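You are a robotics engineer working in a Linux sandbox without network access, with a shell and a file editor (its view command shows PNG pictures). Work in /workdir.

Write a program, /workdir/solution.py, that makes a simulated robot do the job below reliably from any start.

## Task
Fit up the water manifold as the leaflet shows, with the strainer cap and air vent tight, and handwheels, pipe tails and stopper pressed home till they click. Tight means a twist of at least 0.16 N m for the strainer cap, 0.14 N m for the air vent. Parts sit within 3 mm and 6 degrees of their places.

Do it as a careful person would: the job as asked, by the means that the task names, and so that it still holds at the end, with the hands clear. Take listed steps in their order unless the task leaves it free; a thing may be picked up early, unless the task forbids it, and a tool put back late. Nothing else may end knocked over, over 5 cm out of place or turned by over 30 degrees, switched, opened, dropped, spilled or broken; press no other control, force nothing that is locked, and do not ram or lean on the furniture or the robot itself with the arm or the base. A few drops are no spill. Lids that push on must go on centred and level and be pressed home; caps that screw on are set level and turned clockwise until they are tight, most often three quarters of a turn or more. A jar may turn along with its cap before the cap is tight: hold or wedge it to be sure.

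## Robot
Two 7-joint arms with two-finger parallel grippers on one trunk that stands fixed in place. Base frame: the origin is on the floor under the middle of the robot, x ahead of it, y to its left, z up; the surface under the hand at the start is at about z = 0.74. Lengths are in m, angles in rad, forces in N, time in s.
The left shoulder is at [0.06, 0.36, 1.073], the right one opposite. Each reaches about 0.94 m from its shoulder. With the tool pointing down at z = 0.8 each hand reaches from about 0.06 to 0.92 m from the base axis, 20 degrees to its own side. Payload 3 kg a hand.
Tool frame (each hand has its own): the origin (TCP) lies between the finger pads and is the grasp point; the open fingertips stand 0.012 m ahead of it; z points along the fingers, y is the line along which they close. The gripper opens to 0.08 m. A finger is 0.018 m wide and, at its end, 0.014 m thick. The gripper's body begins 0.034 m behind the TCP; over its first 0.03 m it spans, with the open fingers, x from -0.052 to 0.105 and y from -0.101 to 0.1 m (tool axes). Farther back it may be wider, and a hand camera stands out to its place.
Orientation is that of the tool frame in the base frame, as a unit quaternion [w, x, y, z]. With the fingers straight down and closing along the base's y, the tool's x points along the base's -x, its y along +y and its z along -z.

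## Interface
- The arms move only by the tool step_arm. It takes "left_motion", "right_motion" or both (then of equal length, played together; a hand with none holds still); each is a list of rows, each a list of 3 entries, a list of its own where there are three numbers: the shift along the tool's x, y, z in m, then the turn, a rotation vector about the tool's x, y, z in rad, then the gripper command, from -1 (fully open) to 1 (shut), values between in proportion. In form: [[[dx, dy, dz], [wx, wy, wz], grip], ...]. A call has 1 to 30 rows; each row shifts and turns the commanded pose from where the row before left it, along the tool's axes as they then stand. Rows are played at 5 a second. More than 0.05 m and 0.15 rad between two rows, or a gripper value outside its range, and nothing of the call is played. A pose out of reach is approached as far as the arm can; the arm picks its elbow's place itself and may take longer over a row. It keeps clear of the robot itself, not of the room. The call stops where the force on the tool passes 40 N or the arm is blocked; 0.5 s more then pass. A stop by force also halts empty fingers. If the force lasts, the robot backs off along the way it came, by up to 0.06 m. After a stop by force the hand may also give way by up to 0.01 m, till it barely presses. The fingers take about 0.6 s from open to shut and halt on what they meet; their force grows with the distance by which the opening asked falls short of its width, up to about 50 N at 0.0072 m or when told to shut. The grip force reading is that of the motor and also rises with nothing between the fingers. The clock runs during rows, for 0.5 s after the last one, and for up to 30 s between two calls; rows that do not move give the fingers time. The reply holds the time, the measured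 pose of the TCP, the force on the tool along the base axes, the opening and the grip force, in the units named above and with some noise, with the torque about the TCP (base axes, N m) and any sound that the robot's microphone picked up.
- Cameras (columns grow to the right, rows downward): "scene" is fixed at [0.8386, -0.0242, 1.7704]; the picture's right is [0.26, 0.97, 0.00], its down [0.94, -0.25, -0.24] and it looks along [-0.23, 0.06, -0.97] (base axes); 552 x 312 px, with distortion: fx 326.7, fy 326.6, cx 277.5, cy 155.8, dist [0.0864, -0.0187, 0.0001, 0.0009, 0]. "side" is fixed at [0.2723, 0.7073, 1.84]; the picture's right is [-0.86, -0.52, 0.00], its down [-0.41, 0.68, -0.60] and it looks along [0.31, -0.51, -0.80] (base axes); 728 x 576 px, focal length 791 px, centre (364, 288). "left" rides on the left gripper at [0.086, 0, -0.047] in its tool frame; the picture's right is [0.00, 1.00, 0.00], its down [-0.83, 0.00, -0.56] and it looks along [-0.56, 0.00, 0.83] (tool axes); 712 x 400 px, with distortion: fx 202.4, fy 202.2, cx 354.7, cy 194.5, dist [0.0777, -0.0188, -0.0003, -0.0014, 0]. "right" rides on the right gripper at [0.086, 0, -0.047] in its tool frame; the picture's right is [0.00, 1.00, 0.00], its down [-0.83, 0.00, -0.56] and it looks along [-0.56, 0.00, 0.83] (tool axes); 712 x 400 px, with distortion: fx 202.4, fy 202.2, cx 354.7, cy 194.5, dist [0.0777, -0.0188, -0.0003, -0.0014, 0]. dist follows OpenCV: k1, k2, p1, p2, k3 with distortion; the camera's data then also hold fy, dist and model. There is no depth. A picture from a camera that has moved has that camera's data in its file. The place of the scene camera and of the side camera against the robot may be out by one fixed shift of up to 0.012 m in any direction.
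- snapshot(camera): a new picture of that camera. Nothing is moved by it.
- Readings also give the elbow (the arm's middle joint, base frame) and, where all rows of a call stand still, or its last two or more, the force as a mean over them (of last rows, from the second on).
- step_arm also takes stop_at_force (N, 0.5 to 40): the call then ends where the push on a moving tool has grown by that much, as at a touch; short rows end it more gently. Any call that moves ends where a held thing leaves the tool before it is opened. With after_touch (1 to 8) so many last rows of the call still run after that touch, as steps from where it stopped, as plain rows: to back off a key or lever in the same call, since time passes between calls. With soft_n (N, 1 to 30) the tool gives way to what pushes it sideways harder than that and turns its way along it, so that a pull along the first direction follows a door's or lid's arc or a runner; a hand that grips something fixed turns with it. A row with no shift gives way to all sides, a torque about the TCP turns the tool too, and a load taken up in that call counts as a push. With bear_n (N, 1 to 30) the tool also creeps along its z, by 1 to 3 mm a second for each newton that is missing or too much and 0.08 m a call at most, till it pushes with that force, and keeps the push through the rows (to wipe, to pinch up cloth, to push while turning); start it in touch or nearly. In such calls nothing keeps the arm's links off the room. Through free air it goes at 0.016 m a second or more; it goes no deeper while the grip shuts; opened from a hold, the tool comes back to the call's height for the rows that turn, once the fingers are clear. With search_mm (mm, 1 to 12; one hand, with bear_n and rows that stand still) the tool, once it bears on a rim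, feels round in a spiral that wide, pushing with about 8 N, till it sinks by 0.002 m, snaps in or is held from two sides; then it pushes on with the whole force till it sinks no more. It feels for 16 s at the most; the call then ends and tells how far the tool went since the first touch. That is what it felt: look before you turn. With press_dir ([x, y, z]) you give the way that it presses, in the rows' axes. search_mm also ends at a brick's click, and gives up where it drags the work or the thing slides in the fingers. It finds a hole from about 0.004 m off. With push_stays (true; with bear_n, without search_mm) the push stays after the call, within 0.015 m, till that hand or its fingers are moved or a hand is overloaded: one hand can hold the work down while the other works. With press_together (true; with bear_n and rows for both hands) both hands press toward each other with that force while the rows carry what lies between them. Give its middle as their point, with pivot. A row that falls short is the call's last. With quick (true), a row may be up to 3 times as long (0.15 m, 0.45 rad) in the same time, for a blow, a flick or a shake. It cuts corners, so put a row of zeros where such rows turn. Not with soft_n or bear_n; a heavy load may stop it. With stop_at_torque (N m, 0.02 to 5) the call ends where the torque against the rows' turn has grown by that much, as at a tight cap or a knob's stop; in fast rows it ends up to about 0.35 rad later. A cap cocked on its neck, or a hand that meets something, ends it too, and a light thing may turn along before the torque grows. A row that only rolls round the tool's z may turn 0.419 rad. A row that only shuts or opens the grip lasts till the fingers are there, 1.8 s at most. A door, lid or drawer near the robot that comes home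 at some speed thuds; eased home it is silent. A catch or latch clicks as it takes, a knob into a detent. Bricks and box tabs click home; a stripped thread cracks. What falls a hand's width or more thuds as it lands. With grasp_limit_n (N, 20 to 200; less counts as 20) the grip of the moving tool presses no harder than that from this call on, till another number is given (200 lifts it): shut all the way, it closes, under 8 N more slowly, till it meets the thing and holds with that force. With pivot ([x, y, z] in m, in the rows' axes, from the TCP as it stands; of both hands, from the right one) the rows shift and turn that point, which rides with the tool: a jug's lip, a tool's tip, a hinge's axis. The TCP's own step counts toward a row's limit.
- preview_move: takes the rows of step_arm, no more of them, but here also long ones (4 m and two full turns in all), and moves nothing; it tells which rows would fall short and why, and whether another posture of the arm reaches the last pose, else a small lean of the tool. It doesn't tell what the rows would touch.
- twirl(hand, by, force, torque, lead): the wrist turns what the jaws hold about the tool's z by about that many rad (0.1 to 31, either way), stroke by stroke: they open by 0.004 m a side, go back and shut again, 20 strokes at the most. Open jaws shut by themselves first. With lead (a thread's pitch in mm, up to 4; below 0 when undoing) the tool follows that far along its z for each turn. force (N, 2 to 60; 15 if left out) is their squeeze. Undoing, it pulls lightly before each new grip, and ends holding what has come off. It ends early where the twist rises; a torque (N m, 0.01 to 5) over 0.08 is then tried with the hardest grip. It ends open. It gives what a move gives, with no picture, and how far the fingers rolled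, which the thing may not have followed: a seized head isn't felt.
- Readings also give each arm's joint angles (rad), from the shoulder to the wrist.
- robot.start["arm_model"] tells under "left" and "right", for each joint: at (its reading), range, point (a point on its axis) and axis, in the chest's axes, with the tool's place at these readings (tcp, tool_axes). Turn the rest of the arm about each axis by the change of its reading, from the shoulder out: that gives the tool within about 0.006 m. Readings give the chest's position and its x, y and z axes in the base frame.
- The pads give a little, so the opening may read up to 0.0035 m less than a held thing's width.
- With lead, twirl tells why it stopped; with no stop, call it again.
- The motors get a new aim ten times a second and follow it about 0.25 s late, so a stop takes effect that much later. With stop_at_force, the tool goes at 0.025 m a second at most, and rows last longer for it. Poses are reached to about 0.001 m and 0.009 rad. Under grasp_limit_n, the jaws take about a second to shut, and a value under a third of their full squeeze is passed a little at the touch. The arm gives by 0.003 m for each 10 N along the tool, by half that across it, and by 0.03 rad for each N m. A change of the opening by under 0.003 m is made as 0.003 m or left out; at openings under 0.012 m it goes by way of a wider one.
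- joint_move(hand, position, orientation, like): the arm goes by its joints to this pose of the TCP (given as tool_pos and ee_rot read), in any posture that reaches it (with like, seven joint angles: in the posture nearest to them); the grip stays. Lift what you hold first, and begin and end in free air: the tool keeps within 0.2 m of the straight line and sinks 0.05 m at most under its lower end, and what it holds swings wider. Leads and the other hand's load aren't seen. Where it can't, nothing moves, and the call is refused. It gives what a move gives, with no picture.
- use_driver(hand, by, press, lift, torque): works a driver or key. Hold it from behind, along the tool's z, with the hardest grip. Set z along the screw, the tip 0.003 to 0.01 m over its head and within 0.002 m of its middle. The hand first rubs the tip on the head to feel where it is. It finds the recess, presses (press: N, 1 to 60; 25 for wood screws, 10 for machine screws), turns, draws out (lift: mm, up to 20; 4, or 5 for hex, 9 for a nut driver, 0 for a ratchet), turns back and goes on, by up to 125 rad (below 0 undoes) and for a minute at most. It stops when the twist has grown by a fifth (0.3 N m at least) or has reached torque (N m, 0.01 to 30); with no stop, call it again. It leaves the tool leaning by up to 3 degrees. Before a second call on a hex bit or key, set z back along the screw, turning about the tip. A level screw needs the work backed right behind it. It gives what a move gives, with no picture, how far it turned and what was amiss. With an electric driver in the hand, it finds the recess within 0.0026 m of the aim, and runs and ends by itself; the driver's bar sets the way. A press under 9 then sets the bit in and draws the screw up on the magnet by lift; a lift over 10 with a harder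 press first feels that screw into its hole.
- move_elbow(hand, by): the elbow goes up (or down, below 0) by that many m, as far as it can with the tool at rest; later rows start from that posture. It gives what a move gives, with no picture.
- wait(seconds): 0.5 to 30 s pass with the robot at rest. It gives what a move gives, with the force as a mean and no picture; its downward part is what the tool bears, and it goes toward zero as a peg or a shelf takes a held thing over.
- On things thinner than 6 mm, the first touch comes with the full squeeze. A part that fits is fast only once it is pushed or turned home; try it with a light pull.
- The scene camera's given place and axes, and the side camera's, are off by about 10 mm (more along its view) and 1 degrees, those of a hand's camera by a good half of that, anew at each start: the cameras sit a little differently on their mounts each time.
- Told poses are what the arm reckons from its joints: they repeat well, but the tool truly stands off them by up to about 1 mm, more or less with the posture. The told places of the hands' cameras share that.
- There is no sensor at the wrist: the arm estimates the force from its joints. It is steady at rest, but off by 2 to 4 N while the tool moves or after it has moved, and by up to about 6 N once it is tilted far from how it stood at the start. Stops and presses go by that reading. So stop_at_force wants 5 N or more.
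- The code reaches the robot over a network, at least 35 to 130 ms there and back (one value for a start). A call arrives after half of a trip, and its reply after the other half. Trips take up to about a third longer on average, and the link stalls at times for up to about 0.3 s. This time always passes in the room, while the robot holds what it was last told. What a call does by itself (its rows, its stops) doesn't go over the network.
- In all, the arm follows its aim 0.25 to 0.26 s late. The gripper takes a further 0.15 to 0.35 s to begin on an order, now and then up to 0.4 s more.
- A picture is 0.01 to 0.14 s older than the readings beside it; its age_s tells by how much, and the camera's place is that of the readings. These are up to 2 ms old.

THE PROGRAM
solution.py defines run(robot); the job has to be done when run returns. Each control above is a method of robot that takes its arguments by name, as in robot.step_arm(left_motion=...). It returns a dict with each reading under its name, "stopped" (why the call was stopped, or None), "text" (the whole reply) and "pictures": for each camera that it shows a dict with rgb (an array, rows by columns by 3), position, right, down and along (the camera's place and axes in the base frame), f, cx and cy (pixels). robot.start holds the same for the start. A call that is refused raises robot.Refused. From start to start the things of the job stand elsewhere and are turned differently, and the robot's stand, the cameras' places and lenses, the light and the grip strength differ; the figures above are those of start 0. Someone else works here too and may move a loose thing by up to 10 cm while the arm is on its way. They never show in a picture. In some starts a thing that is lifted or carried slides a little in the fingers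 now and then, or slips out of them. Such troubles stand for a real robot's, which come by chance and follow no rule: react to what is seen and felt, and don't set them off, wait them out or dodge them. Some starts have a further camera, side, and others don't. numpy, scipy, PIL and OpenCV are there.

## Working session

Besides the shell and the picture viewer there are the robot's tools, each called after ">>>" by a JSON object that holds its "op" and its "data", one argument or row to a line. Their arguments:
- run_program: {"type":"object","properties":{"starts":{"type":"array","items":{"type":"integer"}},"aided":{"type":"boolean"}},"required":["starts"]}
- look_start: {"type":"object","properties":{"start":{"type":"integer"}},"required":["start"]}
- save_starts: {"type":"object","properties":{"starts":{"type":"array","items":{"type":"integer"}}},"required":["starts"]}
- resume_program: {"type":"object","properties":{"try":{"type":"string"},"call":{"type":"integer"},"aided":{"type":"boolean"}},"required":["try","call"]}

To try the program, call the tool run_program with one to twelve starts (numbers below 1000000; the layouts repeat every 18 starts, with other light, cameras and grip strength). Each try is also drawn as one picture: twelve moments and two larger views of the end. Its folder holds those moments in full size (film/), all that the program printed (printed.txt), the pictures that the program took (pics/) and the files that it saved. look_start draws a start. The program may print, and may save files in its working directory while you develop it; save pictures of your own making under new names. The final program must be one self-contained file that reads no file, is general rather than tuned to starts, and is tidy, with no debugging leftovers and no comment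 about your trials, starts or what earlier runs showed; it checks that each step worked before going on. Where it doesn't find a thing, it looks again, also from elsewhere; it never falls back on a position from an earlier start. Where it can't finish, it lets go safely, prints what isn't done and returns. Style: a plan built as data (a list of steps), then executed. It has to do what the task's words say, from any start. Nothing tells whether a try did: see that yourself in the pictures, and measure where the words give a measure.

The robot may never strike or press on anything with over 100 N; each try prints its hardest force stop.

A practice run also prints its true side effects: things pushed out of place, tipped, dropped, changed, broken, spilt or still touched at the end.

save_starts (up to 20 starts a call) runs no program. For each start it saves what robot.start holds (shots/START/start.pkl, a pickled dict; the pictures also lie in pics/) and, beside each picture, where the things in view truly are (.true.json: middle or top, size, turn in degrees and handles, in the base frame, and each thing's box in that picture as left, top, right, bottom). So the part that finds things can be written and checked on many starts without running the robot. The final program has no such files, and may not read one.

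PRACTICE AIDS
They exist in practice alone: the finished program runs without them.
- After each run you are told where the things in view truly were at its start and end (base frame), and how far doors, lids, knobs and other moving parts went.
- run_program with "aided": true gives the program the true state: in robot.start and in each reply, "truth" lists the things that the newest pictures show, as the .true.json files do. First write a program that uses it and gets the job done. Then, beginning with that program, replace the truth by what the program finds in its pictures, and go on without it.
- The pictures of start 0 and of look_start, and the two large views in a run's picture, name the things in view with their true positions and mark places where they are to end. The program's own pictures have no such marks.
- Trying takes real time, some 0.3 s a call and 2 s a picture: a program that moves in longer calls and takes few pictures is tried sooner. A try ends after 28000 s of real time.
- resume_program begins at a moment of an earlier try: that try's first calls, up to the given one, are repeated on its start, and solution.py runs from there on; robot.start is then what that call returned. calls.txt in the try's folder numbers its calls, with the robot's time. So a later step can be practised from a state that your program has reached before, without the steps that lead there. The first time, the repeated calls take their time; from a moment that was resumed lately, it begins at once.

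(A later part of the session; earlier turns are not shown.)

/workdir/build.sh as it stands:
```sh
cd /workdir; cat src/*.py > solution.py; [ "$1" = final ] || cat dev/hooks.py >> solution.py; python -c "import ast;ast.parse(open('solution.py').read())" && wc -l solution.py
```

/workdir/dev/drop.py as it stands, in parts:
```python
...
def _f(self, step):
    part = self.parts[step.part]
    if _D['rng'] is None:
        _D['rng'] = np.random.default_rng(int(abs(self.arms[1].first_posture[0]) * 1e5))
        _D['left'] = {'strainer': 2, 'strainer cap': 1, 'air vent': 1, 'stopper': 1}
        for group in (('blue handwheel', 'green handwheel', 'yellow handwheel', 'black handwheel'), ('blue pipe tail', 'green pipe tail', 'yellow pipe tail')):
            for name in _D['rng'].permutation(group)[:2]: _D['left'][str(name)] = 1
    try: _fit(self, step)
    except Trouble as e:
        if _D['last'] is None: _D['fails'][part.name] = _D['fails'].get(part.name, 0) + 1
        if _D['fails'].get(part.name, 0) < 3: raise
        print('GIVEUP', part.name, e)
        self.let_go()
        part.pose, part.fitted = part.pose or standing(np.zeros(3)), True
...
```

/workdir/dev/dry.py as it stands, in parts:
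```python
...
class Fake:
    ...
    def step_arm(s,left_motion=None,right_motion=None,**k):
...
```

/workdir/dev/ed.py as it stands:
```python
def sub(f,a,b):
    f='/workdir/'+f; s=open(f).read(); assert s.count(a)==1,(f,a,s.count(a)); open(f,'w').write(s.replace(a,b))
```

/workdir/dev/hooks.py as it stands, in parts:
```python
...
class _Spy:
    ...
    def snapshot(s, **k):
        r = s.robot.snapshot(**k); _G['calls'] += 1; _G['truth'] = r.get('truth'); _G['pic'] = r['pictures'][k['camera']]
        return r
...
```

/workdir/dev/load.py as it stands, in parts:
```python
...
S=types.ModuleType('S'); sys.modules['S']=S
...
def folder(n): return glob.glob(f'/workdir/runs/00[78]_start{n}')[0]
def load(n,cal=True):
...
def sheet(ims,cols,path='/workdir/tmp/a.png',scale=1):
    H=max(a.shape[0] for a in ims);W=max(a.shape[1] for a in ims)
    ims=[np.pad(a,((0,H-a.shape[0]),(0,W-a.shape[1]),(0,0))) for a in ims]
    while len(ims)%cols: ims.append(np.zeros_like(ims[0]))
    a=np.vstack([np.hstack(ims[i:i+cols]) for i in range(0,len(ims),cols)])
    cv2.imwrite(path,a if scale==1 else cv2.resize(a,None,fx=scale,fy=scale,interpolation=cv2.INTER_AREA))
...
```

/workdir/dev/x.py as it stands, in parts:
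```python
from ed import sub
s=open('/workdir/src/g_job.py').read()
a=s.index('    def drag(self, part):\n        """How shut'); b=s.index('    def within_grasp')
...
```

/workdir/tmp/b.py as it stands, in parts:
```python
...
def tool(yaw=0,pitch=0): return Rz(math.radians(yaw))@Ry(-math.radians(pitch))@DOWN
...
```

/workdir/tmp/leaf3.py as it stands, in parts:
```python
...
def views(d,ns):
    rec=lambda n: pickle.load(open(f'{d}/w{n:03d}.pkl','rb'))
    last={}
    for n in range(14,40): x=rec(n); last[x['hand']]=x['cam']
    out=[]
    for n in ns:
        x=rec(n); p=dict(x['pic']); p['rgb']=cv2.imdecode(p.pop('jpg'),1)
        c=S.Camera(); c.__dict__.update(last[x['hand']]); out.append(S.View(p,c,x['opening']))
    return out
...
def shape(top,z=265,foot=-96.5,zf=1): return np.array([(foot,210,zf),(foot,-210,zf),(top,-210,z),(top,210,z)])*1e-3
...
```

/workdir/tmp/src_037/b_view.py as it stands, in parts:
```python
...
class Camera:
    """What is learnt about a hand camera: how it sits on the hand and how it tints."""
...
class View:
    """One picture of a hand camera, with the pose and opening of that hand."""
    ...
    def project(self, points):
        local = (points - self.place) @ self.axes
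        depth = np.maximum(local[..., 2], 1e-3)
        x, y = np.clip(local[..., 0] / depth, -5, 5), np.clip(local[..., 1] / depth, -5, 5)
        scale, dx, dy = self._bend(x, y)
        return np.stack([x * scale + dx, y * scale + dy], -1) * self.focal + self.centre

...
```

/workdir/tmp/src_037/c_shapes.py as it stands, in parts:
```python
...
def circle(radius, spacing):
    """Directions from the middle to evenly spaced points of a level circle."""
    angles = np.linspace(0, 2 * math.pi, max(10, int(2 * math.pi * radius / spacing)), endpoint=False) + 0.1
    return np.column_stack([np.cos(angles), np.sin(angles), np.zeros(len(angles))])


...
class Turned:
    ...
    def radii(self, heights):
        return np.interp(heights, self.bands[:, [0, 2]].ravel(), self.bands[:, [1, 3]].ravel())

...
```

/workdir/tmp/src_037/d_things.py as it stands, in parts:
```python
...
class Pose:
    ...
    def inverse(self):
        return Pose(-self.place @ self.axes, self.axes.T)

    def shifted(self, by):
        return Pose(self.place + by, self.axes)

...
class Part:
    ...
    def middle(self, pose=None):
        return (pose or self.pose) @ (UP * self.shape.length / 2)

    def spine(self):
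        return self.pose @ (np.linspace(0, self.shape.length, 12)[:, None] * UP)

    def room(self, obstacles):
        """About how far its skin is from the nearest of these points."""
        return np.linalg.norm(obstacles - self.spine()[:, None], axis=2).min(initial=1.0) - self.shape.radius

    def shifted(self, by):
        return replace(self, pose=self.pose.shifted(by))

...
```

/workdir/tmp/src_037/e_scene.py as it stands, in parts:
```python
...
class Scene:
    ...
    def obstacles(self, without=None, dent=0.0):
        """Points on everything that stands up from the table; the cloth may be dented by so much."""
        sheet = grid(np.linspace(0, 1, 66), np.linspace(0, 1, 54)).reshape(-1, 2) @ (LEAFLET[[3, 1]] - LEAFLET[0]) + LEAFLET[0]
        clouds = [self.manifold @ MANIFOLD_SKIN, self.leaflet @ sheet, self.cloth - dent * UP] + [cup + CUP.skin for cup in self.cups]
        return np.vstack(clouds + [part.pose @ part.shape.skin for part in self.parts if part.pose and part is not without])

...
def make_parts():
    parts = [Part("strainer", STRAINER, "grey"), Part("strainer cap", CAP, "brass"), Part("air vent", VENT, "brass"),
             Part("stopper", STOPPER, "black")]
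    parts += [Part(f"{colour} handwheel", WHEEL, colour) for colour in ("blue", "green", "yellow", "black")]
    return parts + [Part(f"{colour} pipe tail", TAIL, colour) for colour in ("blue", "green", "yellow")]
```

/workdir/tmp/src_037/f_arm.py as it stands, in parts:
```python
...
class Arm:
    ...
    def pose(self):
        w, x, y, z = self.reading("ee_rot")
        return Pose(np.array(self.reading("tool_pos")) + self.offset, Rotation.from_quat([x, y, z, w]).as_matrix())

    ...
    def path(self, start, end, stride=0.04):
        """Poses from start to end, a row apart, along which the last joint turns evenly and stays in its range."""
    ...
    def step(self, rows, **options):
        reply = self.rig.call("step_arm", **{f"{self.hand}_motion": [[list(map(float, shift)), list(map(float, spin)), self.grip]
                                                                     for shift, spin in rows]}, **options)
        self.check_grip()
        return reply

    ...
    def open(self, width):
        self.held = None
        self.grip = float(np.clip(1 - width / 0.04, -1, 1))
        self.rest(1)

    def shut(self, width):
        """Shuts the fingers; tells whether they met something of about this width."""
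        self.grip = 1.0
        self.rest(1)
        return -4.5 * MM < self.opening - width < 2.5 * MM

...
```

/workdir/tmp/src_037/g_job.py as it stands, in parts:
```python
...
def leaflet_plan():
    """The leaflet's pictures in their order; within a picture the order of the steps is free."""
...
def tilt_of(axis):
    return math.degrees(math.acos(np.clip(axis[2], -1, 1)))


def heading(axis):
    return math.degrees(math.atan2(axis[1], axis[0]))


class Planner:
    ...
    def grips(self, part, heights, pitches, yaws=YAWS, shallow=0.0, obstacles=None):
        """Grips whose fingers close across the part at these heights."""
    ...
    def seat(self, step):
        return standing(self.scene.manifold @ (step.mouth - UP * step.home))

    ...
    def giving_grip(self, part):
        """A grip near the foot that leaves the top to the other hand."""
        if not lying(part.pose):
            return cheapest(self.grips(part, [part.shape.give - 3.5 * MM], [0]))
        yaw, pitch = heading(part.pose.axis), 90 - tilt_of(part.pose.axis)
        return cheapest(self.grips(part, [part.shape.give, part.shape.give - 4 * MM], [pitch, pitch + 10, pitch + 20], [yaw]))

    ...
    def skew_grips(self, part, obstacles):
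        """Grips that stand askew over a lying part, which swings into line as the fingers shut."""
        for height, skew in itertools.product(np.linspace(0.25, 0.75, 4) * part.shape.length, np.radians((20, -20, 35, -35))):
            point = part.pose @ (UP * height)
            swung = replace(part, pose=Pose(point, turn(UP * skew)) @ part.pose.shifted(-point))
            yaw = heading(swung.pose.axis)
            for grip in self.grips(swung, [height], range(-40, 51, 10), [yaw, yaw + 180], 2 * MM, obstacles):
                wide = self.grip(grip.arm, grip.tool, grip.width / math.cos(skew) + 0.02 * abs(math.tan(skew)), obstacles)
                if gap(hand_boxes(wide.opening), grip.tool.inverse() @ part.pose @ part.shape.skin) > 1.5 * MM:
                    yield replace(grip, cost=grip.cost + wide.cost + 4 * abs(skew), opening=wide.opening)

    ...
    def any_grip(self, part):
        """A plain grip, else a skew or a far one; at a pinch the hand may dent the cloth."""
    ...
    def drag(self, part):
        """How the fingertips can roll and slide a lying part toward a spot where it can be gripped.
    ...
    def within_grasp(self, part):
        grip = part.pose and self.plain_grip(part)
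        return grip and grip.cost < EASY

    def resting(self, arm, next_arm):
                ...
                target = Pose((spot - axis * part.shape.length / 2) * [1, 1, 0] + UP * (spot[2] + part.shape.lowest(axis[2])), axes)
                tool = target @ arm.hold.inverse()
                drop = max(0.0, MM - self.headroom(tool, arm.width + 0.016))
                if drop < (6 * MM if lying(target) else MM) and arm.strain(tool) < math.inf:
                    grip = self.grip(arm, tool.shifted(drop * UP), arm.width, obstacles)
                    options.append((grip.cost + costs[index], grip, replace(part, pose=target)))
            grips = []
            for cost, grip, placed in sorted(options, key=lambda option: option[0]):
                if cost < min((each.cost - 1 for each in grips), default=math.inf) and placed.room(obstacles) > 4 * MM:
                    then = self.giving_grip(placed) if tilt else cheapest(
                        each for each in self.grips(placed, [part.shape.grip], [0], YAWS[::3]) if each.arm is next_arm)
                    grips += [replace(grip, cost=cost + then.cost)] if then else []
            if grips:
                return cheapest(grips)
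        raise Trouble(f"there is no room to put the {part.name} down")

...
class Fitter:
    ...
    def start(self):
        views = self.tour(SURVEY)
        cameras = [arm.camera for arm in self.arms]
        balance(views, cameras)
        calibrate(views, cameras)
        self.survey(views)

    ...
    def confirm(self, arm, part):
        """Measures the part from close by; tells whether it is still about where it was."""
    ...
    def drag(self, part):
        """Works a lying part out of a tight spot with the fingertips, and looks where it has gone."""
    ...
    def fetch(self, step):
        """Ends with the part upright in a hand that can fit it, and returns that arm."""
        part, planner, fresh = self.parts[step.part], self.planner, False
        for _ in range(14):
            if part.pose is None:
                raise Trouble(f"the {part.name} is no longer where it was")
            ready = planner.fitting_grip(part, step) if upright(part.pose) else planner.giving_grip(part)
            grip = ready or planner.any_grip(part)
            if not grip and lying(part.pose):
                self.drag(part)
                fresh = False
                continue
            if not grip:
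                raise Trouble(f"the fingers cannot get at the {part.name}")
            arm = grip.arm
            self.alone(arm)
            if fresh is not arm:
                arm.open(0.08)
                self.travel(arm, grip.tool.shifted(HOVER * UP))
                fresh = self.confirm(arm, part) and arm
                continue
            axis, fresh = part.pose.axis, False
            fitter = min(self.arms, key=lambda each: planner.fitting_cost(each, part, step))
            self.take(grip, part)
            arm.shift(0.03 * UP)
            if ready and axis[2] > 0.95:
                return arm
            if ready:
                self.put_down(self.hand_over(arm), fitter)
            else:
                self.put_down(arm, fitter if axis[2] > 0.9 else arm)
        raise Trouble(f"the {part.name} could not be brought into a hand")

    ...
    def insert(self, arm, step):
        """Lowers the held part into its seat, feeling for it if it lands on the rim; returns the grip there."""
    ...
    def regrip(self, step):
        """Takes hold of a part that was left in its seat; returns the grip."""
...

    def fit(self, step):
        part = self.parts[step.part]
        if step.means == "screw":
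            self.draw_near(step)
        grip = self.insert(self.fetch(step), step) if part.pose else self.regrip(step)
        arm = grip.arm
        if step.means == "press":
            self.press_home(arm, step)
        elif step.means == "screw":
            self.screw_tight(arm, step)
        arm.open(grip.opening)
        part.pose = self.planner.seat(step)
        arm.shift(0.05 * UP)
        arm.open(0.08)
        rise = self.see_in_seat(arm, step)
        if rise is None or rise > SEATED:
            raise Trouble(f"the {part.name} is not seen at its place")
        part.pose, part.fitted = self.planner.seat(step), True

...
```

```bash
cd /workdir; cat > tmp/ov.py <<'E'
import sys; sys.path.insert(0,'dev')
from load import *
d=sys.argv[1]; ims=[]
parts={p.name:p for p in S.make_parts()}
for n in map(int,sys.argv[2:]):
    x=pickle.load(open(f'{d}/w{n:03d}.pkl','rb')); p=dict(x['pic']); p['rgb']=cv2.imdecode(p.pop('jpg'),1)
    c=S.Camera(); c.__dict__.update(x['cam']); v=S.View(p,c,x['opening']); im=v.rgb[...,::-1].copy()
    for name in ('yellow pipe tail','stopper'):
        if name in x['parts']:
            P=S.Pose(*x['parts'][name])@(np.linspace(0,parts[name].shape.length,12)[:,None]*S.UP)
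            for u in v.project(P):
                if np.all(np.isfinite(u)) and abs(u).max()<2000: cv2.circle(im,tuple(np.round(u).astype(int).tolist()),2,(255,0,255),-1)
    cv2.putText(im,f"w{n} call {x['call']} {np.round(x['reading'][0]*1e3)}",(5,20),0,0.6,(0,0,255),2); ims.append(im)
sheet(ims,2,'/workdir/tmp/ov.png',0.9)
E
python tmp/ov.py runs/037_start137 61 64 65 66 67 68; grep -E "survey ->" runs/037_start137/log.txt | grep -o -E "(stopper|yellow pipe tail) \[[^]]*\]" | tr '\n' ' '; awk '$1>=301&&$1<=326' runs/037_start137/joints.txt
```

```text
stopper [653.0, -414.0, 759.0] yellow pipe tail [692.0, -355.0, 798.0] stopper [653.0, -414.0, 759.0] yellow pipe tail [692.0, -355.0, 798.0] yellow pipe tail [516.0, 109.0, 790.0] 302 right 0.586 0.632 -0.124 1.573 0.112 0.944 1.138 0.94 1.19 1
303 right -0.14 0.513 0.023 2.061 -0.014 0.564 -1.274 0.56 -1.29 0
305 right -0.304 0.361 0.222 2.039 -0.119 0.752 -2.402 0.75 -2.48 0
307 right 0.01 0.632 -0.101 1.908 -0.066 0.747 -0.578 0.75 -0.52 10
308 right 0.01 0.632 -0.101 1.909 -0.066 0.747 -0.578 0.75 -0.52 10
309 right 0.007 0.696 -0.096 1.89 -0.066 0.7 -0.574 0.7 -0.51 10
310 right 0.007 0.696 -0.096 1.89 -0.066 0.7 -0.574 0.7 -0.51 10
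311 right 0.009 0.634 -0.098 1.908 -0.068 0.747 -0.578 0.75 -0.52 10
312 right -0.147 0.838 0.024 1.545 -0.089 0.778 -1.115 0.77 -1.13 3
314 right -0.147 0.902 0.023 1.522 -0.094 0.738 -1.11 0.74 -1.13 3
315 right -0.147 0.902 0.023 1.522 -0.094 0.738 -1.11 0.74 -1.13 3
316 right -0.15 0.785 0.03 1.559 -0.093 0.822 -1.114 0.82 -1.13 3
317 right -0.15 0.785 0.03 1.557 -0.093 0.824 -1.114 0.82 -1.13 3
318 right -0.288 0.757 0.154 1.634 0.04 0.712 -1.292 0.72 -1.39 8
320 right -0.377 0.733 0.314 1.562 -0.269 0.894 -2.276 0.87 -2.43 0
322 right -0.302 0.819 0.169 1.625 0.058 0.644 -1.26 0.66 -1.38 10
323 right -0.302 0.819 0.169 1.625 0.058 0.646 -1.26 0.66 -1.38 10
324 right -0.298 0.878 0.168 1.604 0.054 0.607 -1.264 0.62 -1.39 10
325 right -0.298 0.878 0.168 1.604 0.054 0.607 -1.264 0.62 -1.39 10
326 right -0.304 0.815 0.173 1.628 0.056 0.644 -1.258 0.66 -1.38 10
```

View /workdir/tmp/ov.png

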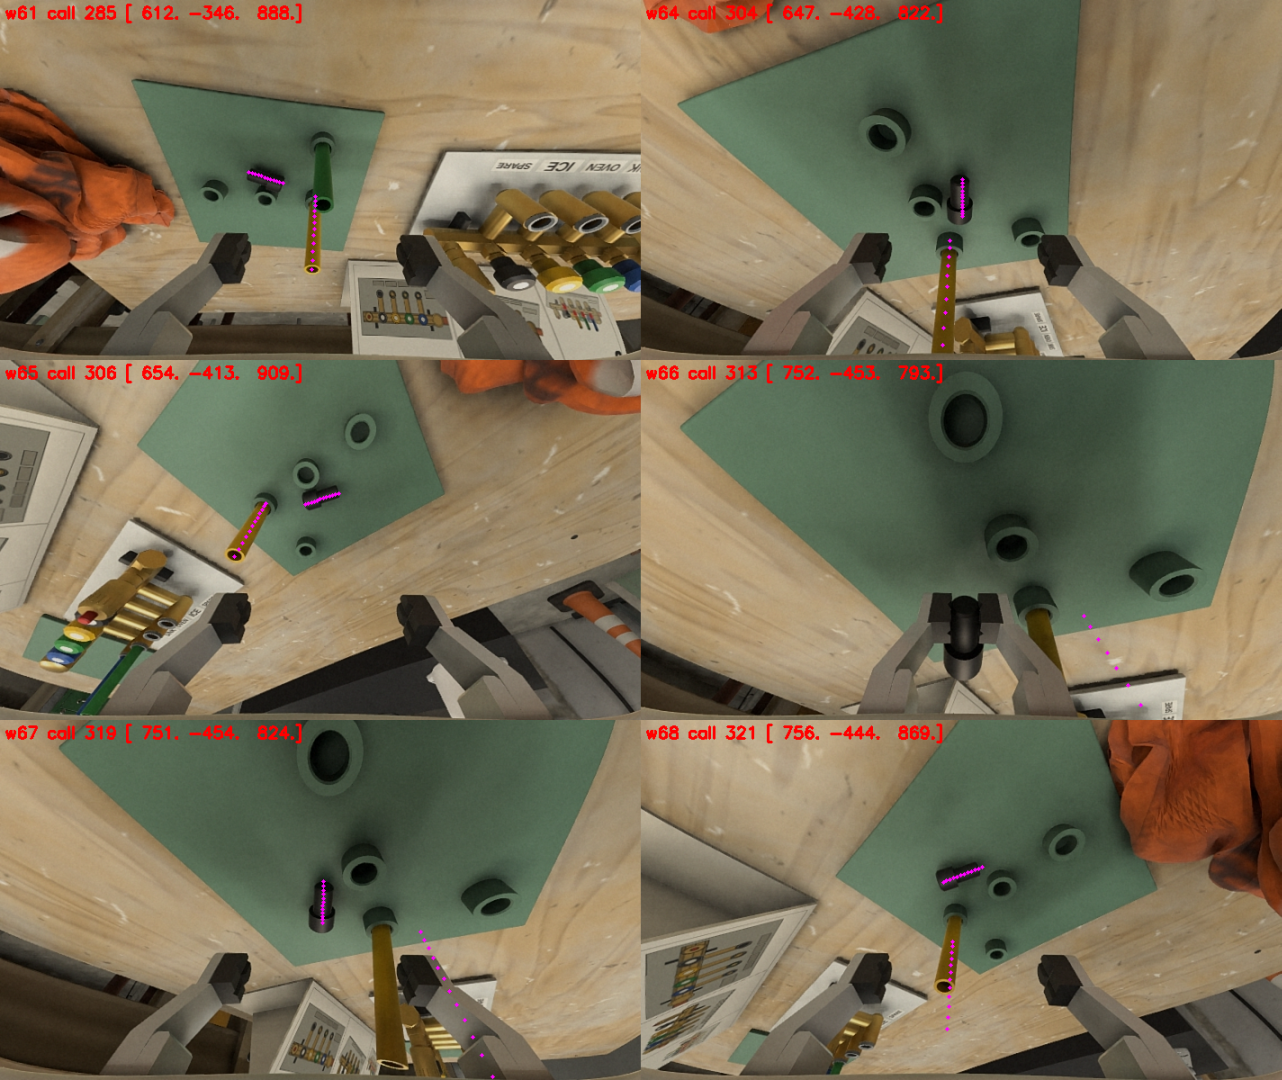

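```bash
cd /workdir; cat > solution.py <<'E'
import numpy as np
from scipy.spatial.transform import Rotation
def run(robot):
    Z=[0,0,0]
    def show(tag,r):
        s=robot.snapshot(camera='scene'); s2=robot.snapshot(camera='right')
        T={t['name']:(t['centre'],t['yaw']) for t in s['truth']+s2['truth'] if t['name'] in('pipe board','blanking stopper')}
        print(tag,r['right_tool_pos'],r['right_opening'],r['right_contact_force'],T)
    r=robot.start; show('start',r)
    r=robot.step_arm(right_motion=[[Z,Z,1.0]]); show('shut',r)
    w,x,y,z=r['right_ee_rot']; R=Rotation.from_quat([x,y,z,w]).as_matrix()
    r=robot.step_arm(right_motion=[[(np.array([0,0,0.015])@R).tolist(),Z,1.0]]*2+[[Z,Z,1.0]]); show('lift',r)
E
sed -n 307,313p runs/037_start137/calls.txt
```

```text
307 847.1 s step_arm
308 848.4 s step_arm
309 850.4 s step_arm
310 852.1 s step_arm
311 853.3 s step_arm
312 858.7 s step_arm
313 858.8 s snapshot
```

>>> {"op": "resume_program", "data": {
  "try": "037_start137",
  "call": 309,
  "aided": true
}}

```text
start 137: the program ran to its end; ended at 854 s after 8 calls; force stops 4, the hardest at 42 N; side effects: manifold pipe black is still touched; picture: runs/038_start137/film.png
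truly, at the start (base frame, m): water manifold middle [0.711, -0.053, 0.776], turned -91.0 degrees; strainer middle [0.77, 0.315, 0.776], turned -90.0 degrees; strainer cap middle [0.77, 0.245, 0.763], turned -90.0 degrees; air vent middle [0.869, 0.144, 0.754], turned 121.0 degrees; handwheel middle [0.61, 0.193, 0.761], turned -99.0 degrees; pipe tail middle [0.68, -0.484, 0.798], turned -96.0 degrees; handwheel middle [0.695, 0.31, 0.761], turned -90.0 degrees; pipe tail middle [0.614, -0.346, 0.798], turned -96.0 degrees; handwheel middle [0.668, 0.396, 0.753], turned -58.0 degrees; pipe tail middle [0.694, -0.355, 0.798], turned -96.0 degrees; handwheel middle [0.711, 0.233, 0.761], turned -167.0 degrees; blanking stopper middle [0.655, -0.413, 0.759], turned -85.0 degrees; valve parts board middle [0.705, 0.25, 0.744], turned -90.0 degrees; pipe board middle [0.687, -0.414, 0.752], turned -96.0 degrees
truly, at the end (base frame, m): water manifold middle [0.71, -0.053, 0.776], turned -91.0 degrees; strainer middle [0.746, 0.066, 0.792], turned -92.0 degrees; strainer cap middle [0.746, 0.066, 0.812], turned -89.0 degrees; air vent middle [0.744, -0.179, 0.822], turned -17.0 degrees; handwheel middle [0.746, 0.014, 0.816], turned -41.0 degrees; pipe tail middle [0.676, 0.015, 0.834], turned -98.0 degrees; handwheel middle [0.745, -0.034, 0.816], turned -62.0 degrees; pipe tail middle [0.675, -0.033, 0.834], turned -138.0 degrees; handwheel middle [0.745, -0.082, 0.816], turned -30.0 degrees; pipe tail middle [0.725, -0.394, 0.798], turned -86.0 degrees; handwheel middle [0.744, -0.13, 0.816], turned -128.0 degrees; blanking stopper middle [0.664, -0.417, 0.789], turned -63.0 degrees; pipe board middle [0.714, -0.448, 0.752], turned -96.0 degrees; orange work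 t-shirt middle [0.662, -0.669, 0.784], its own corners (two of the hem, then the upper outer ends) [[0.67, -0.762, 0.743], [0.644, -0.658, 0.742], [0.791, -0.749, 0.752], [0.603, -0.737, 0.741]], the middle of its top edge [0.702, -0.568, 0.745], 12% lying open; leaflet middle [0.948, -0.087, 0.873], turned -91.0 degrees
start [0.653, -0.4238, 0.7639] 0.048 [0.4, 1.4, 0.8] {'blanking stopper': ([0.657, -0.414, 0.759], -23.0), 'pipe board': ([0.687, -0.414, 0.752], -96.0)}
shut [0.653, -0.4238, 0.7638] 0.0136 [0.7, 1.6, 1.7] {'blanking stopper': ([0.664, -0.417, 0.759], -63.0), 'pipe board': ([0.714, -0.448, 0.752], -96.0)}
lift [0.6532, -0.4239, 0.7937] 0.0136 [-0.2, 2.3, 1.0] {'blanking stopper': ([0.664, -0.417, 0.789], -63.0), 'pipe board': ([0.714, -0.448, 0.752], -96.0)}
```

```bash
cd /workdir; bash build.sh final; grep -n "def spine" -B2 -A18 src/d_things.py | cut -d- -f2- | cut -c1-170; echo; echo "skew takes in logs:"; grep -h -E "take (left|right)" runs/0{24,28,33,36,37}_*/log.txt | awk '{split($NF,a,"/"); if (a[2]-a[1]>17) n++} END{print n, "of", NR}'; grep -E "take (left|right)" runs/0{24,28,33,36,37}_*/log.txt | awk '{split($NF,a,"/"); if (a[2]-a[1]>17) print}' | cut -c1-150
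```

```text
1958 solution.py
        return (pose or self.pose) @ (UP * self.shape.length / 2)

117:    def spine(self):
        return self.pose @ (np.linspace(0, self.shape.length, 12)[:, None] * UP)

    def room(self, obstacles):
        """About how far its skin is from the nearest of these points."""
        return np.linalg.norm(obstacles - self.spine()[:, None], axis=2).min(initial=1.0) - self.shape.radius

    def shifted(self, by):
        return replace(self, pose=self.pose.shifted(by))

    def upended(self, pose):
        return pose @ Pose(UP * self.shape.length, np.diag([1.0, -1.0, -1.0]))


def likeness(part, pose, views, shifts=np.zeros((1, 3))):
    """How well the part, at this pose and each shift of it, explains the pictures: about 1 if it is there."""
    outline, marks = np.zeros((2, 2, len(shifts)))
    for view in views:
        eye = pose.inverse() @ view.place

skew takes in logs:
1 of 746
runs/037_start137/log.txt:[306|834]  take right stopper [ 652.3 -423.8  763.5] yaw 32 tilt 10.0 cost 5.4 w 15/48
```

```bash
cd /workdir; grep -n "def radii" -A6 src/c_shapes.py | cut -d- -f2-; sed -n 1,60p dev/tdrops.py | cut -c1-200; grep -E "take .*stopper" runs/0{24,28,33}_start{83,101}/log.txt 2>/dev/null | cut -c1-140
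```

```text
77:    def radii(self, heights):
        return np.interp(heights, self.bands[:, [0, 2]].ravel(), self.bands[:, [1, 3]].ravel())

    def lowest(self, rise):
        """How far the solid reaches under its foot's middle when its axis rises by this sine."""
        heights, radii = self.bands[:, [0, 2]], self.bands[:, [1, 3]]
        return np.max(radii * math.sqrt(max(0.0, 1 - rise * rise)) - heights * rise)
# every AFTERDROP survey of the drop runs: is the dropped part found where it truly was?
from load import *
from S import *
import re
jobs=[]
for d in sorted(glob.glob('/workdir/runs/02[67]_start*')):
    r=os.path.basename(d).lstrip('0').replace('_start','s')
    for l in open(d+'/log.txt'):
        m=re.search(r'AFTERDROP (.*) w(\d+)-(\d+) truth \((\[.*?\]), (\d+)\) found (.*)',l)
        if m: jobs.append((r,m[1],int(m[2]),int(m[3]),np.array(eval(m[4])),int(m[5]),m[6]))
pat=sys.argv[2] if len(sys.argv)>2 else ''
for r,name,a,b,c,tilt,was in [j for j in jobs if re.search(pat,j[1])][int(sys.argv[1])::2]:
    vs=[W(r,n) for n in range(a,b)]; known=scene_of(vs[0]); sc=Scene(make_parts()); sc.manifold=known.manifold
    for p,q in zip(sc.parts,known.parts):
        if q.pose and q.pose.place[2]>0.76 and np.linalg.norm(q.pose.place[:2]-known.manifold.place[:2])<0.16 and within(known.manifold,0.15,0.06,q.pose.place): p.pose,p.fitted=q.pose,True
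    p=next(p for p in sc.parts if p.name==name)
    sc.read(vs[:14]); k=1
    if not p.pose and len(vs)>14: sc.read(vs[14:]+vs[:14]); k=2
    e=p.pose and np.linalg.norm(p.middle()-c)*1e3
    if e is None or e>3 or k==2 or 'None' in was: print(r,name,a,c,tilt,'->',k,e and round(e,1),p.pose and round(tilt_of(p.pose.axis)),'was',was[:30],flush=True)
    else: print('.',end='',flush=True)
runs/024_start83/log.txt:[268|724]  take right stopper [ 650.8 -427.6  762.1] yaw 67 tilt 0.8 cost 3.6 w 15/21
runs/024_start83/log.txt:[294|796]  take right stopper [564.9 -34.2 777. ] yaw -0 tilt 0.0 cost 1.6 w 22/38
runs/028_start101/log.txt:[266|743]  take right stopper [ 648.  -428.3  762. ] yaw 67 tilt 0.0 cost 3.0 w 15/21
runs/028_start101/log.txt:[281|778]  take right stopper [ 623.3 -466.9  763.4] yaw 140 tilt 8.7 cost 1.5 w 15/31
runs/028_start101/log.txt:[318|881]  take left stopper [501.1 -47.3 754. ] yaw 9 tilt 0.0 cost 1.3 w 22/38
runs/028_start101/log.txt:[333|914]  take left stopper [539.3 -98.1 755.3] yaw 22 tilt 8.3 cost 2.3 w 15/31
runs/028_start101/log.txt:[357|976]  take right stopper [539.   72.4 776.9] yaw -0 tilt 0.0 cost 1.2 w 22/38
```

```bash
cd /workdir; python - <<'E'
import sys; sys.path.insert(0,'dev')
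from ed import sub
sub('src/d_things.py','''        """About how far its skin is from the nearest of these points."""
        return np.linalg.norm(obstacles - self.spine()[:, None], axis=2).min(initial=1.0) - self.shape.radius
''','''        """About how far its skin is from the nearest of these points; below zero if one lies inside."""
        x, y, z = (self.pose.inverse() @ obstacles).T
        return np.max([-z, z - self.shape.length, np.hypot(x, y) - self.shape.radii(z)], 0).min(initial=1.0)
''')
sub('src/g_job.py','''        """Grips that stand askew over a lying part, which swings into line as the fingers shut."""''','''        """Grips that stand askew over a lying part, which swings into line as the fingers shut and must strike nothing."""''')
sub('src/g_job.py','''            yaw = heading(swung.pose.axis)
            for grip in self.grips(swung''','''            if swung.room(obstacles) < 2 * MM:
                continue
            yaw = heading(swung.pose.axis)
            for grip in self.grips(swung''')
sub('src/g_job.py','placed.room(obstacles) > 4 * MM','placed.room(obstacles) > 6 * MM')
E
cat > tmp/stop11.py <<'E'
import sys; sys.path.insert(0,'dev')
from load import *
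import math
MM=S.MM
st=pickle.load(open('shots/125/start.pkl','rb'))
class R: start=st
f=S.Fitter(R); sc=f.scene; known=pickle.load(open(folder(29)+'/scene.pkl','rb'))
sc.__dict__.update({k:v for k,v in known.__dict__.items() if k!='parts'})
for arm in f.arms: pass
steps={s.part:s for ss in S.leaflet_plan() for s in ss}
for p in sc.parts: p.pose=f.planner.seat(steps[p.name]); p.fitted=True
K={p.name:p for p in known.parts}
p=f.parts['stopper']; y=f.parts['yellow pipe tail']; P=f.planner
print(K['stopper'].middle()*1e3, sc.cups[1]*1e3)
def show(g): return 'None' if not g else f"{g.cost:.1f} yaw {S.heading(-g.tool.axes[:,0]):.0f} tilt {S.tilt_of(-g.tool.axis):.0f} w {g.width*1e3:.0f}/{g.opening*1e3:.0f}"
for tail in (True,False):
  y.pose=K[y.name].pose if tail else P.seat(steps[y.name])
  for dx in (-1,0,1,2,3,5):
    p.pose=K['stopper'].pose.shifted(np.array([dx,-dx*0.4,0])*MM); t=time.time()
    g=P.giving_grip(p); a=P.any_grip(p); d=''
    if not g and not a:
        try: d=P.drag(p); d=f'drag {d[2]*1e3}'
        except S.Trouble: d='NO DRAG'
    print(tail,dx,f'room {p.room(sc.obstacles(p))*1e3:.1f}','give',show(g),'| any',show(a),d,f'{time.time()-t:.0f}s')
E
python tmp/stop11.py
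```

```text
[ 655.3   -411.909  758.572] [ 688.031 -417.408  748.   ]
True -1 room 8.5 give 3.3 yaw 67 tilt 1 w 15/25 | any 2.6 yaw 67 tilt 0 w 15/21  0s
True 0 room 7.5 give 3.3 yaw 67 tilt 1 w 15/21 | any 2.6 yaw 67 tilt 0 w 15/21  0s
True 1 room 6.4 give 3.3 yaw 67 tilt 1 w 15/21 | any 3.1 yaw 67 tilt 0 w 15/21  0s
True 2 room 5.3 give None | any 6.3 yaw -113 tilt 35 w 15/25  2s
True 3 room 4.2 give None | any 6.4 yaw -113 tilt 35 w 15/25  2s
True 5 room 2.1 give None | any 6.4 yaw -113 tilt 35 w 15/21  2s
False -1 room 8.5 give 3.3 yaw 67 tilt 1 w 15/25 | any 2.6 yaw 67 tilt 0 w 15/21  0s
False 0 room 7.5 give 3.3 yaw 67 tilt 1 w 15/21 | any 2.6 yaw 67 tilt 0 w 15/21  0s
False 1 room 6.4 give 3.3 yaw 67 tilt 1 w 15/21 | any 3.1 yaw 67 tilt 0 w 15/21  0s
False 2 room 5.3 give None | any 3.8 yaw -23 tilt 0 w 41/57  0s
False 3 room 4.2 give None | any 3.8 yaw -23 tilt 0 w 41/57  0s
False 5 room 2.1 give None | any 3.8 yaw -23 tilt 0 w 41/57  0s
```

```bash
cd /workdir; grep -h -E "take .*stopper.* w 41/" runs/0*/log.txt | wc -l; grep -l -E "take .*stopper.* w 41/" runs/0*/log.txt | tail -5; python - <<'E'
import sys; sys.path.insert(0,'dev')
from ed import sub
sub('src/g_job.py','''        """Ends with the part upright in a hand that can fit it, and returns that arm."""
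        part, planner, fresh = self.parts[step.part], self.planner, False
''','''        """Ends with the part upright in a hand that can fit it, and returns that arm.

        Returns None, with nothing touched, if a close look shows that the part is not as easy to get at as it seemed.
        """
        part, planner, fresh = self.parts[step.part], self.planner, False
        seemed_easy = planner.within_grasp(part)
''')
sub('src/g_job.py','''                fresh = self.confirm(arm, part) and arm
                continue
''','''                fresh = self.confirm(arm, part) and arm
                if seemed_easy and part.pose and not planner.within_grasp(part):
                    return None
                seemed_easy = False
                continue
''')
sub('src/g_job.py','''        grip = self.insert(self.fetch(step), step) if part.pose else self.regrip(step)
        arm = grip.arm
''','''        if part.pose is None:
            grip = self.regrip(step)
        elif arm := self.fetch(step):
            grip = self.insert(arm, step)
        else:
            return
        arm = grip.arm
''')
sub('src/g_job.py','''    def fit(self, step):
        part =''','''    def fit(self, step):
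        """Does one step and sees that it worked, unless it turns out to be better left till later."""
        part =''')
E
rm -rf tmp/src_039; cp -r src tmp/src_039; bash build.sh
```

```text
19
runs/033_start111/log.txt
runs/033_start112/log.txt
runs/033_start114/log.txt
runs/037_start130/log.txt
runs/037_start144/log.txt
2056 solution.py
```

>>> {"op": "run_program", "data": {
  "starts": [137,119,155,173,191,209]
}}

```text
start 137: the program ran to its end; ended at 2397 s after 783 calls; force stops 0; side effects: none; picture: runs/039_start137/film.png
truly, at the start (base frame, m): water manifold middle [0.711, -0.053, 0.776], turned -91.0 degrees; strainer middle [0.77, 0.315, 0.776], turned -90.0 degrees; strainer cap middle [0.77, 0.245, 0.763], turned -90.0 degrees; air vent middle [0.869, 0.144, 0.754], turned 121.0 degrees; handwheel middle [0.61, 0.193, 0.761], turned -99.0 degrees; pipe tail middle [0.68, -0.484, 0.798], turned -96.0 degrees; handwheel middle [0.695, 0.31, 0.761], turned -90.0 degrees; pipe tail middle [0.614, -0.346, 0.798], turned -96.0 degrees; handwheel middle [0.668, 0.396, 0.753], turned -58.0 degrees; pipe tail middle [0.694, -0.355, 0.798], turned -96.0 degrees; handwheel middle [0.711, 0.233, 0.761], turned -167.0 degrees; blanking stopper middle [0.655, -0.413, 0.759], turned -85.0 degrees; valve parts board middle [0.705, 0.25, 0.744], turned -90.0 degrees; pipe board middle [0.687, -0.414, 0.752], turned -96.0 degrees
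truly, at the end (base frame, m): water manifold middle [0.715, -0.007, 0.781], turned -86.0 degrees; strainer middle [0.743, 0.115, 0.799], turned -107.0 degrees; strainer cap middle [0.742, 0.114, 0.819], turned -87.0 degrees; air vent middle [0.758, -0.131, 0.823], turned -68.0 degrees; handwheel middle [0.608, 0.199, 0.761], turned -100.0 degrees; pipe tail middle [0.68, -0.484, 0.798], turned -96.0 degrees; handwheel middle [0.693, 0.317, 0.761], turned -90.0 degrees; pipe tail middle [0.614, -0.346, 0.798], turned -96.0 degrees; handwheel middle [0.668, 0.396, 0.753], turned -58.0 degrees; pipe tail middle [0.694, -0.355, 0.798], turned -96.0 degrees; handwheel middle [0.709, 0.239, 0.761], turned -167.0 degrees; blanking stopper middle [0.655, -0.413, 0.759], turned -85.0 degrees; orange work t-shirt middle [0.662, -0.669, 0.784], its own corners (two of the hem, then the upper outer ends) [[0.67, -0.762, 0.743], [0.644, -0.658, 0.742], [0.791, -0.749, 0.752], [0.603, -0.737, 0.741]], the middle of its top edge [0.694, -0.558, 0.745], 12% lying open; pipe board middle [0.687, -0.414, 0.752], turned -96.0 degrees
Setback: the strainer cap did not come tight: the force on the tool changed by as much as was asked; the commanded pose is now the measured one; trying again.
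Setback: the strainer cap is not seen at its place; trying again.
Setback: the strainer cap is not seen at its place; trying again.
Setback: the strainer cap is not seen at its place; trying again.
Setback: the strainer cap is not seen at its place; trying again.
Setback: the strainer cap is not seen at its place; trying again.
Stopping: the strainer cap is not seen at its place.
Not fitted: strainer cap, stopper, blue handwheel, green handwheel, yellow handwheel, black handwheel, blue pipe tail, green pipe tail, yellow pipe tail.

start 119: the program ran to its end; ended at 960 s after 351 calls; force stops 5, the hardest at 44 N; side effects: none; picture: runs/039_start119/film.png
truly, at the start (base frame, m): water manifold middle [0.711, -0.053, 0.776], turned -91.0 degrees; strainer middle [0.77, 0.315, 0.776], turned -90.0 degrees; strainer cap middle [0.77, 0.245, 0.763], turned -90.0 degrees; air vent middle [0.869, 0.144, 0.754], turned 121.0 degrees; handwheel middle [0.61, 0.193, 0.761], turned -99.0 degrees; pipe tail middle [0.68, -0.484, 0.798], turned -96.0 degrees; handwheel middle [0.695, 0.31, 0.761], turned -90.0 degrees; pipe tail middle [0.614, -0.346, 0.798], turned -96.0 degrees; handwheel middle [0.668, 0.396, 0.753], turned -58.0 degrees; pipe tail middle [0.694, -0.355, 0.798], turned -96.0 degrees; handwheel middle [0.711, 0.233, 0.761], turned -167.0 degrees; blanking stopper middle [0.655, -0.413, 0.759], turned -85.0 degrees; valve parts board middle [0.705, 0.25, 0.744], turned -90.0 degrees; pipe board middle [0.687, -0.414, 0.752], turned -96.0 degrees
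truly, at the end (base frame, m): water manifold middle [0.71, -0.053, 0.776], turned -91.0 degrees; strainer middle [0.747, 0.066, 0.792], turned -92.0 degrees; strainer cap middle [0.747, 0.066, 0.812], turned -91.0 degrees; air vent middle [0.744, -0.179, 0.822], turned -18.0 degrees; handwheel middle [0.746, 0.014, 0.816], turned -42.0 degrees; pipe tail middle [0.676, 0.015, 0.834], turned -98.0 degrees; handwheel middle [0.746, -0.034, 0.816], turned -61.0 degrees; pipe tail middle [0.676, -0.033, 0.834], turned -88.0 degrees; handwheel middle [0.745, -0.082, 0.816], turned -30.0 degrees; pipe tail middle [0.675, -0.081, 0.834], turned -97.0 degrees; handwheel middle [0.744, -0.13, 0.816], turned -129.0 degrees; blanking stopper middle [0.674, -0.129, 0.805], turned -40.0 degrees; orange work t-shirt middle [0.662, -0.669, 0.784], its own corners (two of the hem, then the upper outer ends) [[0.67, -0.762, 0.743], [0.644, -0.658, 0.742], [0.791, -0.749, 0.752], [0.603, -0.737, 0.741]], the middle of its top edge [0.694, -0.558, 0.745], 12% lying open; pipe board middle [0.688, -0.414, 0.752], turned -96.0 degrees
The manifold is fitted up.

start 155: the program ran to its end; ended at 1379 s after 475 calls; force stops 0; side effects: none; picture: runs/039_start155/film.png
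truly, at the start (base frame, m): water manifold middle [0.711, -0.053, 0.776], turned -91.0 degrees; strainer middle [0.77, 0.315, 0.776], turned -90.0 degrees; strainer cap middle [0.77, 0.245, 0.763], turned -90.0 degrees; air vent middle [0.869, 0.144, 0.754], turned 121.0 degrees; handwheel middle [0.61, 0.193, 0.761], turned -99.0 degrees; pipe tail middle [0.68, -0.484, 0.798], turned -96.0 degrees; handwheel middle [0.695, 0.31, 0.761], turned -90.0 degrees; pipe tail middle [0.614, -0.346, 0.798], turned -96.0 degrees; handwheel middle [0.668, 0.396, 0.753], turned -58.0 degrees; pipe tail middle [0.694, -0.355, 0.798], turned -96.0 degrees; handwheel middle [0.711, 0.233, 0.761], turned -167.0 degrees; blanking stopper middle [0.655, -0.413, 0.759], turned -85.0 degrees; valve parts board middle [0.705, 0.25, 0.744], turned -90.0 degrees; pipe board middle [0.687, -0.414, 0.752], turned -96.0 degrees
truly, at the end (base frame, m): water manifold middle [0.711, -0.053, 0.776], turned -91.0 degrees; strainer middle [0.753, 0.131, 0.758], turned -7.0 degrees; strainer cap middle [0.77, 0.245, 0.763], turned -90.0 degrees; air vent middle [0.869, 0.144, 0.754], turned 121.0 degrees; handwheel middle [0.61, 0.193, 0.761], turned -99.0 degrees; pipe tail middle [0.68, -0.484, 0.798], turned -96.0 degrees; handwheel middle [0.695, 0.31, 0.761], turned -90.0 degrees; pipe tail middle [0.614, -0.346, 0.798], turned -96.0 degrees; handwheel middle [0.668, 0.396, 0.753], turned -58.0 degrees; pipe tail middle [0.694, -0.355, 0.798], turned -96.0 degrees; handwheel middle [0.711, 0.233, 0.761], turned -167.0 degrees; blanking stopper middle [0.655, -0.413, 0.759], turned -85.0 degrees; orange work t-shirt middle [0.662, -0.669, 0.784], its own corners (two of the hem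, then the upper outer ends) [[0.67, -0.762, 0.743], [0.644, -0.658, 0.742], [0.791, -0.749, 0.752], [0.603, -0.737, 0.741]], the middle of its top edge [0.694, -0.558, 0.745], 12% lying open; pipe board middle [0.687, -0.414, 0.752], turned -96.0 degrees
Setback: the strainer is no longer between the fingers; trying again.
Setback: the strainer is nowhere to be seen; trying again.
Setback: the strainer is nowhere to be seen; trying again.
Setback: the strainer is nowhere to be seen; trying again.
Setback: the strainer is nowhere to be seen; trying again.
Setback: the strainer is nowhere to be seen; trying again.
Stopping: the strainer is nowhere to be seen.
Not fitted: strainer, strainer cap, air vent, stopper, blue handwheel, green handwheel, yellow handwheel, black handwheel, blue pipe tail, green pipe tail, yell

start 173: the program ran to its end; ended at 935 s after 350 calls; force stops 4, the hardest at 43 N; side effects: none; picture: runs/039_start173/film.png
truly, at the start (base frame, m): water manifold middle [0.711, -0.053, 0.776], turned -91.0 degrees; strainer middle [0.77, 0.315, 0.776], turned -90.0 degrees; strainer cap middle [0.77, 0.245, 0.763], turned -90.0 degrees; air vent middle [0.869, 0.144, 0.754], turned 121.0 degrees; handwheel middle [0.61, 0.193, 0.761], turned -99.0 degrees; pipe tail middle [0.68, -0.484, 0.798], turned -96.0 degrees; handwheel middle [0.695, 0.31, 0.761], turned -90.0 degrees; pipe tail middle [0.614, -0.346, 0.798], turned -96.0 degrees; handwheel middle [0.668, 0.396, 0.753], turned -58.0 degrees; pipe tail middle [0.694, -0.355, 0.798], turned -96.0 degrees; handwheel middle [0.711, 0.233, 0.761], turned -167.0 degrees; blanking stopper middle [0.655, -0.413, 0.759], turned -85.0 degrees; pipe board middle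 [0.687, -0.414, 0.752], turned -96.0 degrees; valve parts board middle [0.705, 0.25, 0.744], turned -90.0 degrees; leaflet middle [0.948, -0.086, 0.873], turned -91.0 degrees; orange work t-shirt middle [0.662, -0.669, 0.784], its own corners (two of the hem, then the upper outer ends) [[0.67, -0.762, 0.743], [0.644, -0.658, 0.742], [0.791, -0.749, 0.752], [0.603, -0.737, 0.741]], the middle of its top edge [0.694, -0.558, 0.745], 12% lying open
truly, at the end (base frame, m): water manifold middle [0.71, -0.053, 0.776], turned -91.0 degrees; strainer middle [0.746, 0.066, 0.792], turned -92.0 degrees; strainer cap middle [0.746, 0.066, 0.812], turned -91.0 degrees; air vent middle [0.744, -0.179, 0.822], turned -4.0 degrees; handwheel middle [0.746, 0.014, 0.816], turned -42.0 degrees; pipe tail middle [0.676, 0.015, 0.834], turned -99.0 degrees; handwheel middle [0.745, -0.034, 0.816], turned -51.0 degrees; pipe tail middle [0.675, -0.033, 0.834], turned -58.0 degrees; handwheel middle [0.745, -0.082, 0.816], turned -40.0 degrees; pipe tail middle [0.675, -0.081, 0.834], turned -86.0 degrees; handwheel middle [0.744, -0.13, 0.816], turned -129.0 degrees; blanking stopper middle [0.674, -0.129, 0.805], turned -83.0 degrees; orange work t-shirt middle [0.662, -0.669, 0.784], its own corners (two of the hem, then the upper outer ends) [[0.67, -0.762, 0.743], [0.644, -0.658, 0.742], [0.791, -0.749, 0.752], [0.603, -0.737, 0.741]], the middle of its top edge [0.694, -0.558, 0.745], 12% lying open; pipe board middle [0.688, -0.414, 0.752], turned -96.0 degrees
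The manifold is fitted up.

start 191: the program ran to its end; ended at 1114 s after 431 calls; force stops 5, the hardest at 47 N; side effects: none; picture: runs/039_start191/film.png
truly, at the start (base frame, m): water manifold middle [0.711, -0.053, 0.776], turned -91.0 degrees; strainer middle [0.77, 0.315, 0.776], turned -90.0 degrees; strainer cap middle [0.77, 0.245, 0.763], turned -90.0 degrees; air vent middle [0.869, 0.144, 0.754], turned 121.0 degrees; handwheel middle [0.61, 0.193, 0.761], turned -99.0 degrees; pipe tail middle [0.68, -0.484, 0.798], turned -96.0 degrees; handwheel middle [0.695, 0.31, 0.761], turned -90.0 degrees; pipe tail middle [0.614, -0.346, 0.798], turned -96.0 degrees; handwheel middle [0.668, 0.396, 0.753], turned -58.0 degrees; pipe tail middle [0.694, -0.355, 0.798], turned -96.0 degrees; handwheel middle [0.711, 0.233, 0.761], turned -167.0 degrees; blanking stopper middle [0.655, -0.413, 0.759], turned -85.0 degrees; pipe board middle [0.687, -0.414, 0.752], turned -96.0 degrees; valve parts board middle [0.705, 0.25, 0.744], turned -90.0 degrees; orange work t-shirt middle [0.662, -0.669, 0.784], its own corners (two of the hem, then the upper outer ends) [[0.67, -0.762, 0.743], [0.644, -0.658, 0.742], [0.791, -0.749, 0.752], [0.603, -0.737, 0.741]], the middle of its top edge [0.694, -0.558, 0.745], 12% lying open; leaflet middle [0.948, -0.086, 0.873], turned -91.0 degrees
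truly, at the end (base frame, m): water manifold middle [0.71, -0.054, 0.776], turned -91.0 degrees; strainer middle [0.747, 0.065, 0.792], turned -88.0 degrees; strainer cap middle [0.747, 0.066, 0.812], turned -92.0 degrees; air vent middle [0.744, -0.179, 0.822], turned 1.0 degrees; handwheel middle [0.746, 0.014, 0.816], turned -150.0 degrees; pipe tail middle [0.676, 0.015, 0.834], turned -97.0 degrees; handwheel middle [0.745, -0.034, 0.816], turned -51.0 degrees; pipe tail middle [0.675, -0.033, 0.834], turned -97.0 degrees; handwheel middle [0.745, -0.082, 0.816], turned -40.0 degrees; pipe tail middle [0.675, -0.081, 0.834], turned -107.0 degrees; handwheel middle [0.744, -0.13, 0.816], turned -129.0 degrees; blanking stopper middle [0.674, -0.129, 0.805], turned -171.0 degrees; orange work t-shirt middle [0.662, -0.669, 0.784], its own corners (two of the hem, then the upper outer ends) [[0.67, -0.762, 0.743], [0.644, -0.658, 0.742], [0.791, -0.749, 0.752], [0.603, -0.737, 0.741]], the middle of its top edge [0.694, -0.558, 0.745], 12% lying open; pipe board middle [0.688, -0.414, 0.752], turned -96.0 degrees
Setback: the blue pipe tail is not seen at its place; trying again.
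The manifold is fitted up.

start 209: the program ran to its end; ended at 940 s after 352 calls; force stops 4, the hardest at 44 N; side effects: none; picture: runs/039_start209/film.png
truly, at the start (base frame, m): water manifold middle [0.711, -0.053, 0.776], turned -91.0 degrees; strainer middle [0.77, 0.315, 0.776], turned -90.0 degrees; strainer cap middle [0.77, 0.245, 0.763], turned -90.0 degrees; air vent middle [0.869, 0.144, 0.754], turned 121.0 degrees; handwheel middle [0.61, 0.193, 0.761], turned -99.0 degrees; pipe tail middle [0.68, -0.484, 0.798], turned -96.0 degrees; handwheel middle [0.695, 0.31, 0.761], turned -90.0 degrees; pipe tail middle [0.614, -0.346, 0.798], turned -96.0 degrees; handwheel middle [0.668, 0.396, 0.753], turned -58.0 degrees; pipe tail middle [0.694, -0.355, 0.798], turned -96.0 degrees; handwheel middle [0.711, 0.233, 0.761], turned -167.0 degrees; blanking stopper middle [0.655, -0.413, 0.759], turned -85.0 degrees; valve parts board middle [0.705, 0.25, 0.744], turned -90.0 degrees; pipe board middle [0.687, -0.414, 0.752], turned -96.0 degrees; leaflet middle [0.948, -0.086, 0.873], turned -91.0 degrees
truly, at the end (base frame, m): water manifold middle [0.71, -0.053, 0.776], turned -90.0 degrees; strainer middle [0.746, 0.067, 0.792], turned -92.0 degrees; strainer cap middle [0.746, 0.066, 0.812], turned -91.0 degrees; air vent middle [0.745, -0.179, 0.822], turned 5.0 degrees; handwheel middle [0.745, 0.014, 0.816], turned -41.0 degrees; pipe tail middle [0.675, 0.015, 0.834], turned -99.0 degrees; handwheel middle [0.745, -0.034, 0.816], turned -62.0 degrees; pipe tail middle [0.675, -0.033, 0.834], turned -138.0 degrees; handwheel middle [0.745, -0.082, 0.816], turned -30.0 degrees; pipe tail middle [0.675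, -0.081, 0.834], turned -98.0 degrees; handwheel middle [0.745, -0.13, 0.816], turned -129.0 degrees; blanking stopper middle [0.675, -0.129, 0.805], turned -43.0 degrees; orange work t-shirt middle [0.662, -0.669, 0.784], its own corners (two of the hem, then the upper outer ends) [[0.67, -0.762, 0.743], [0.644, -0.658, 0.742], [0.791, -0.749, 0.752], [0.603, -0.737, 0.741]], the middle of its top edge [0.694, -0.558, 0.745], 12% lying open; pipe board middle [0.687, -0.414, 0.752], turned -96.0 degrees
The manifold is fitted up.
```

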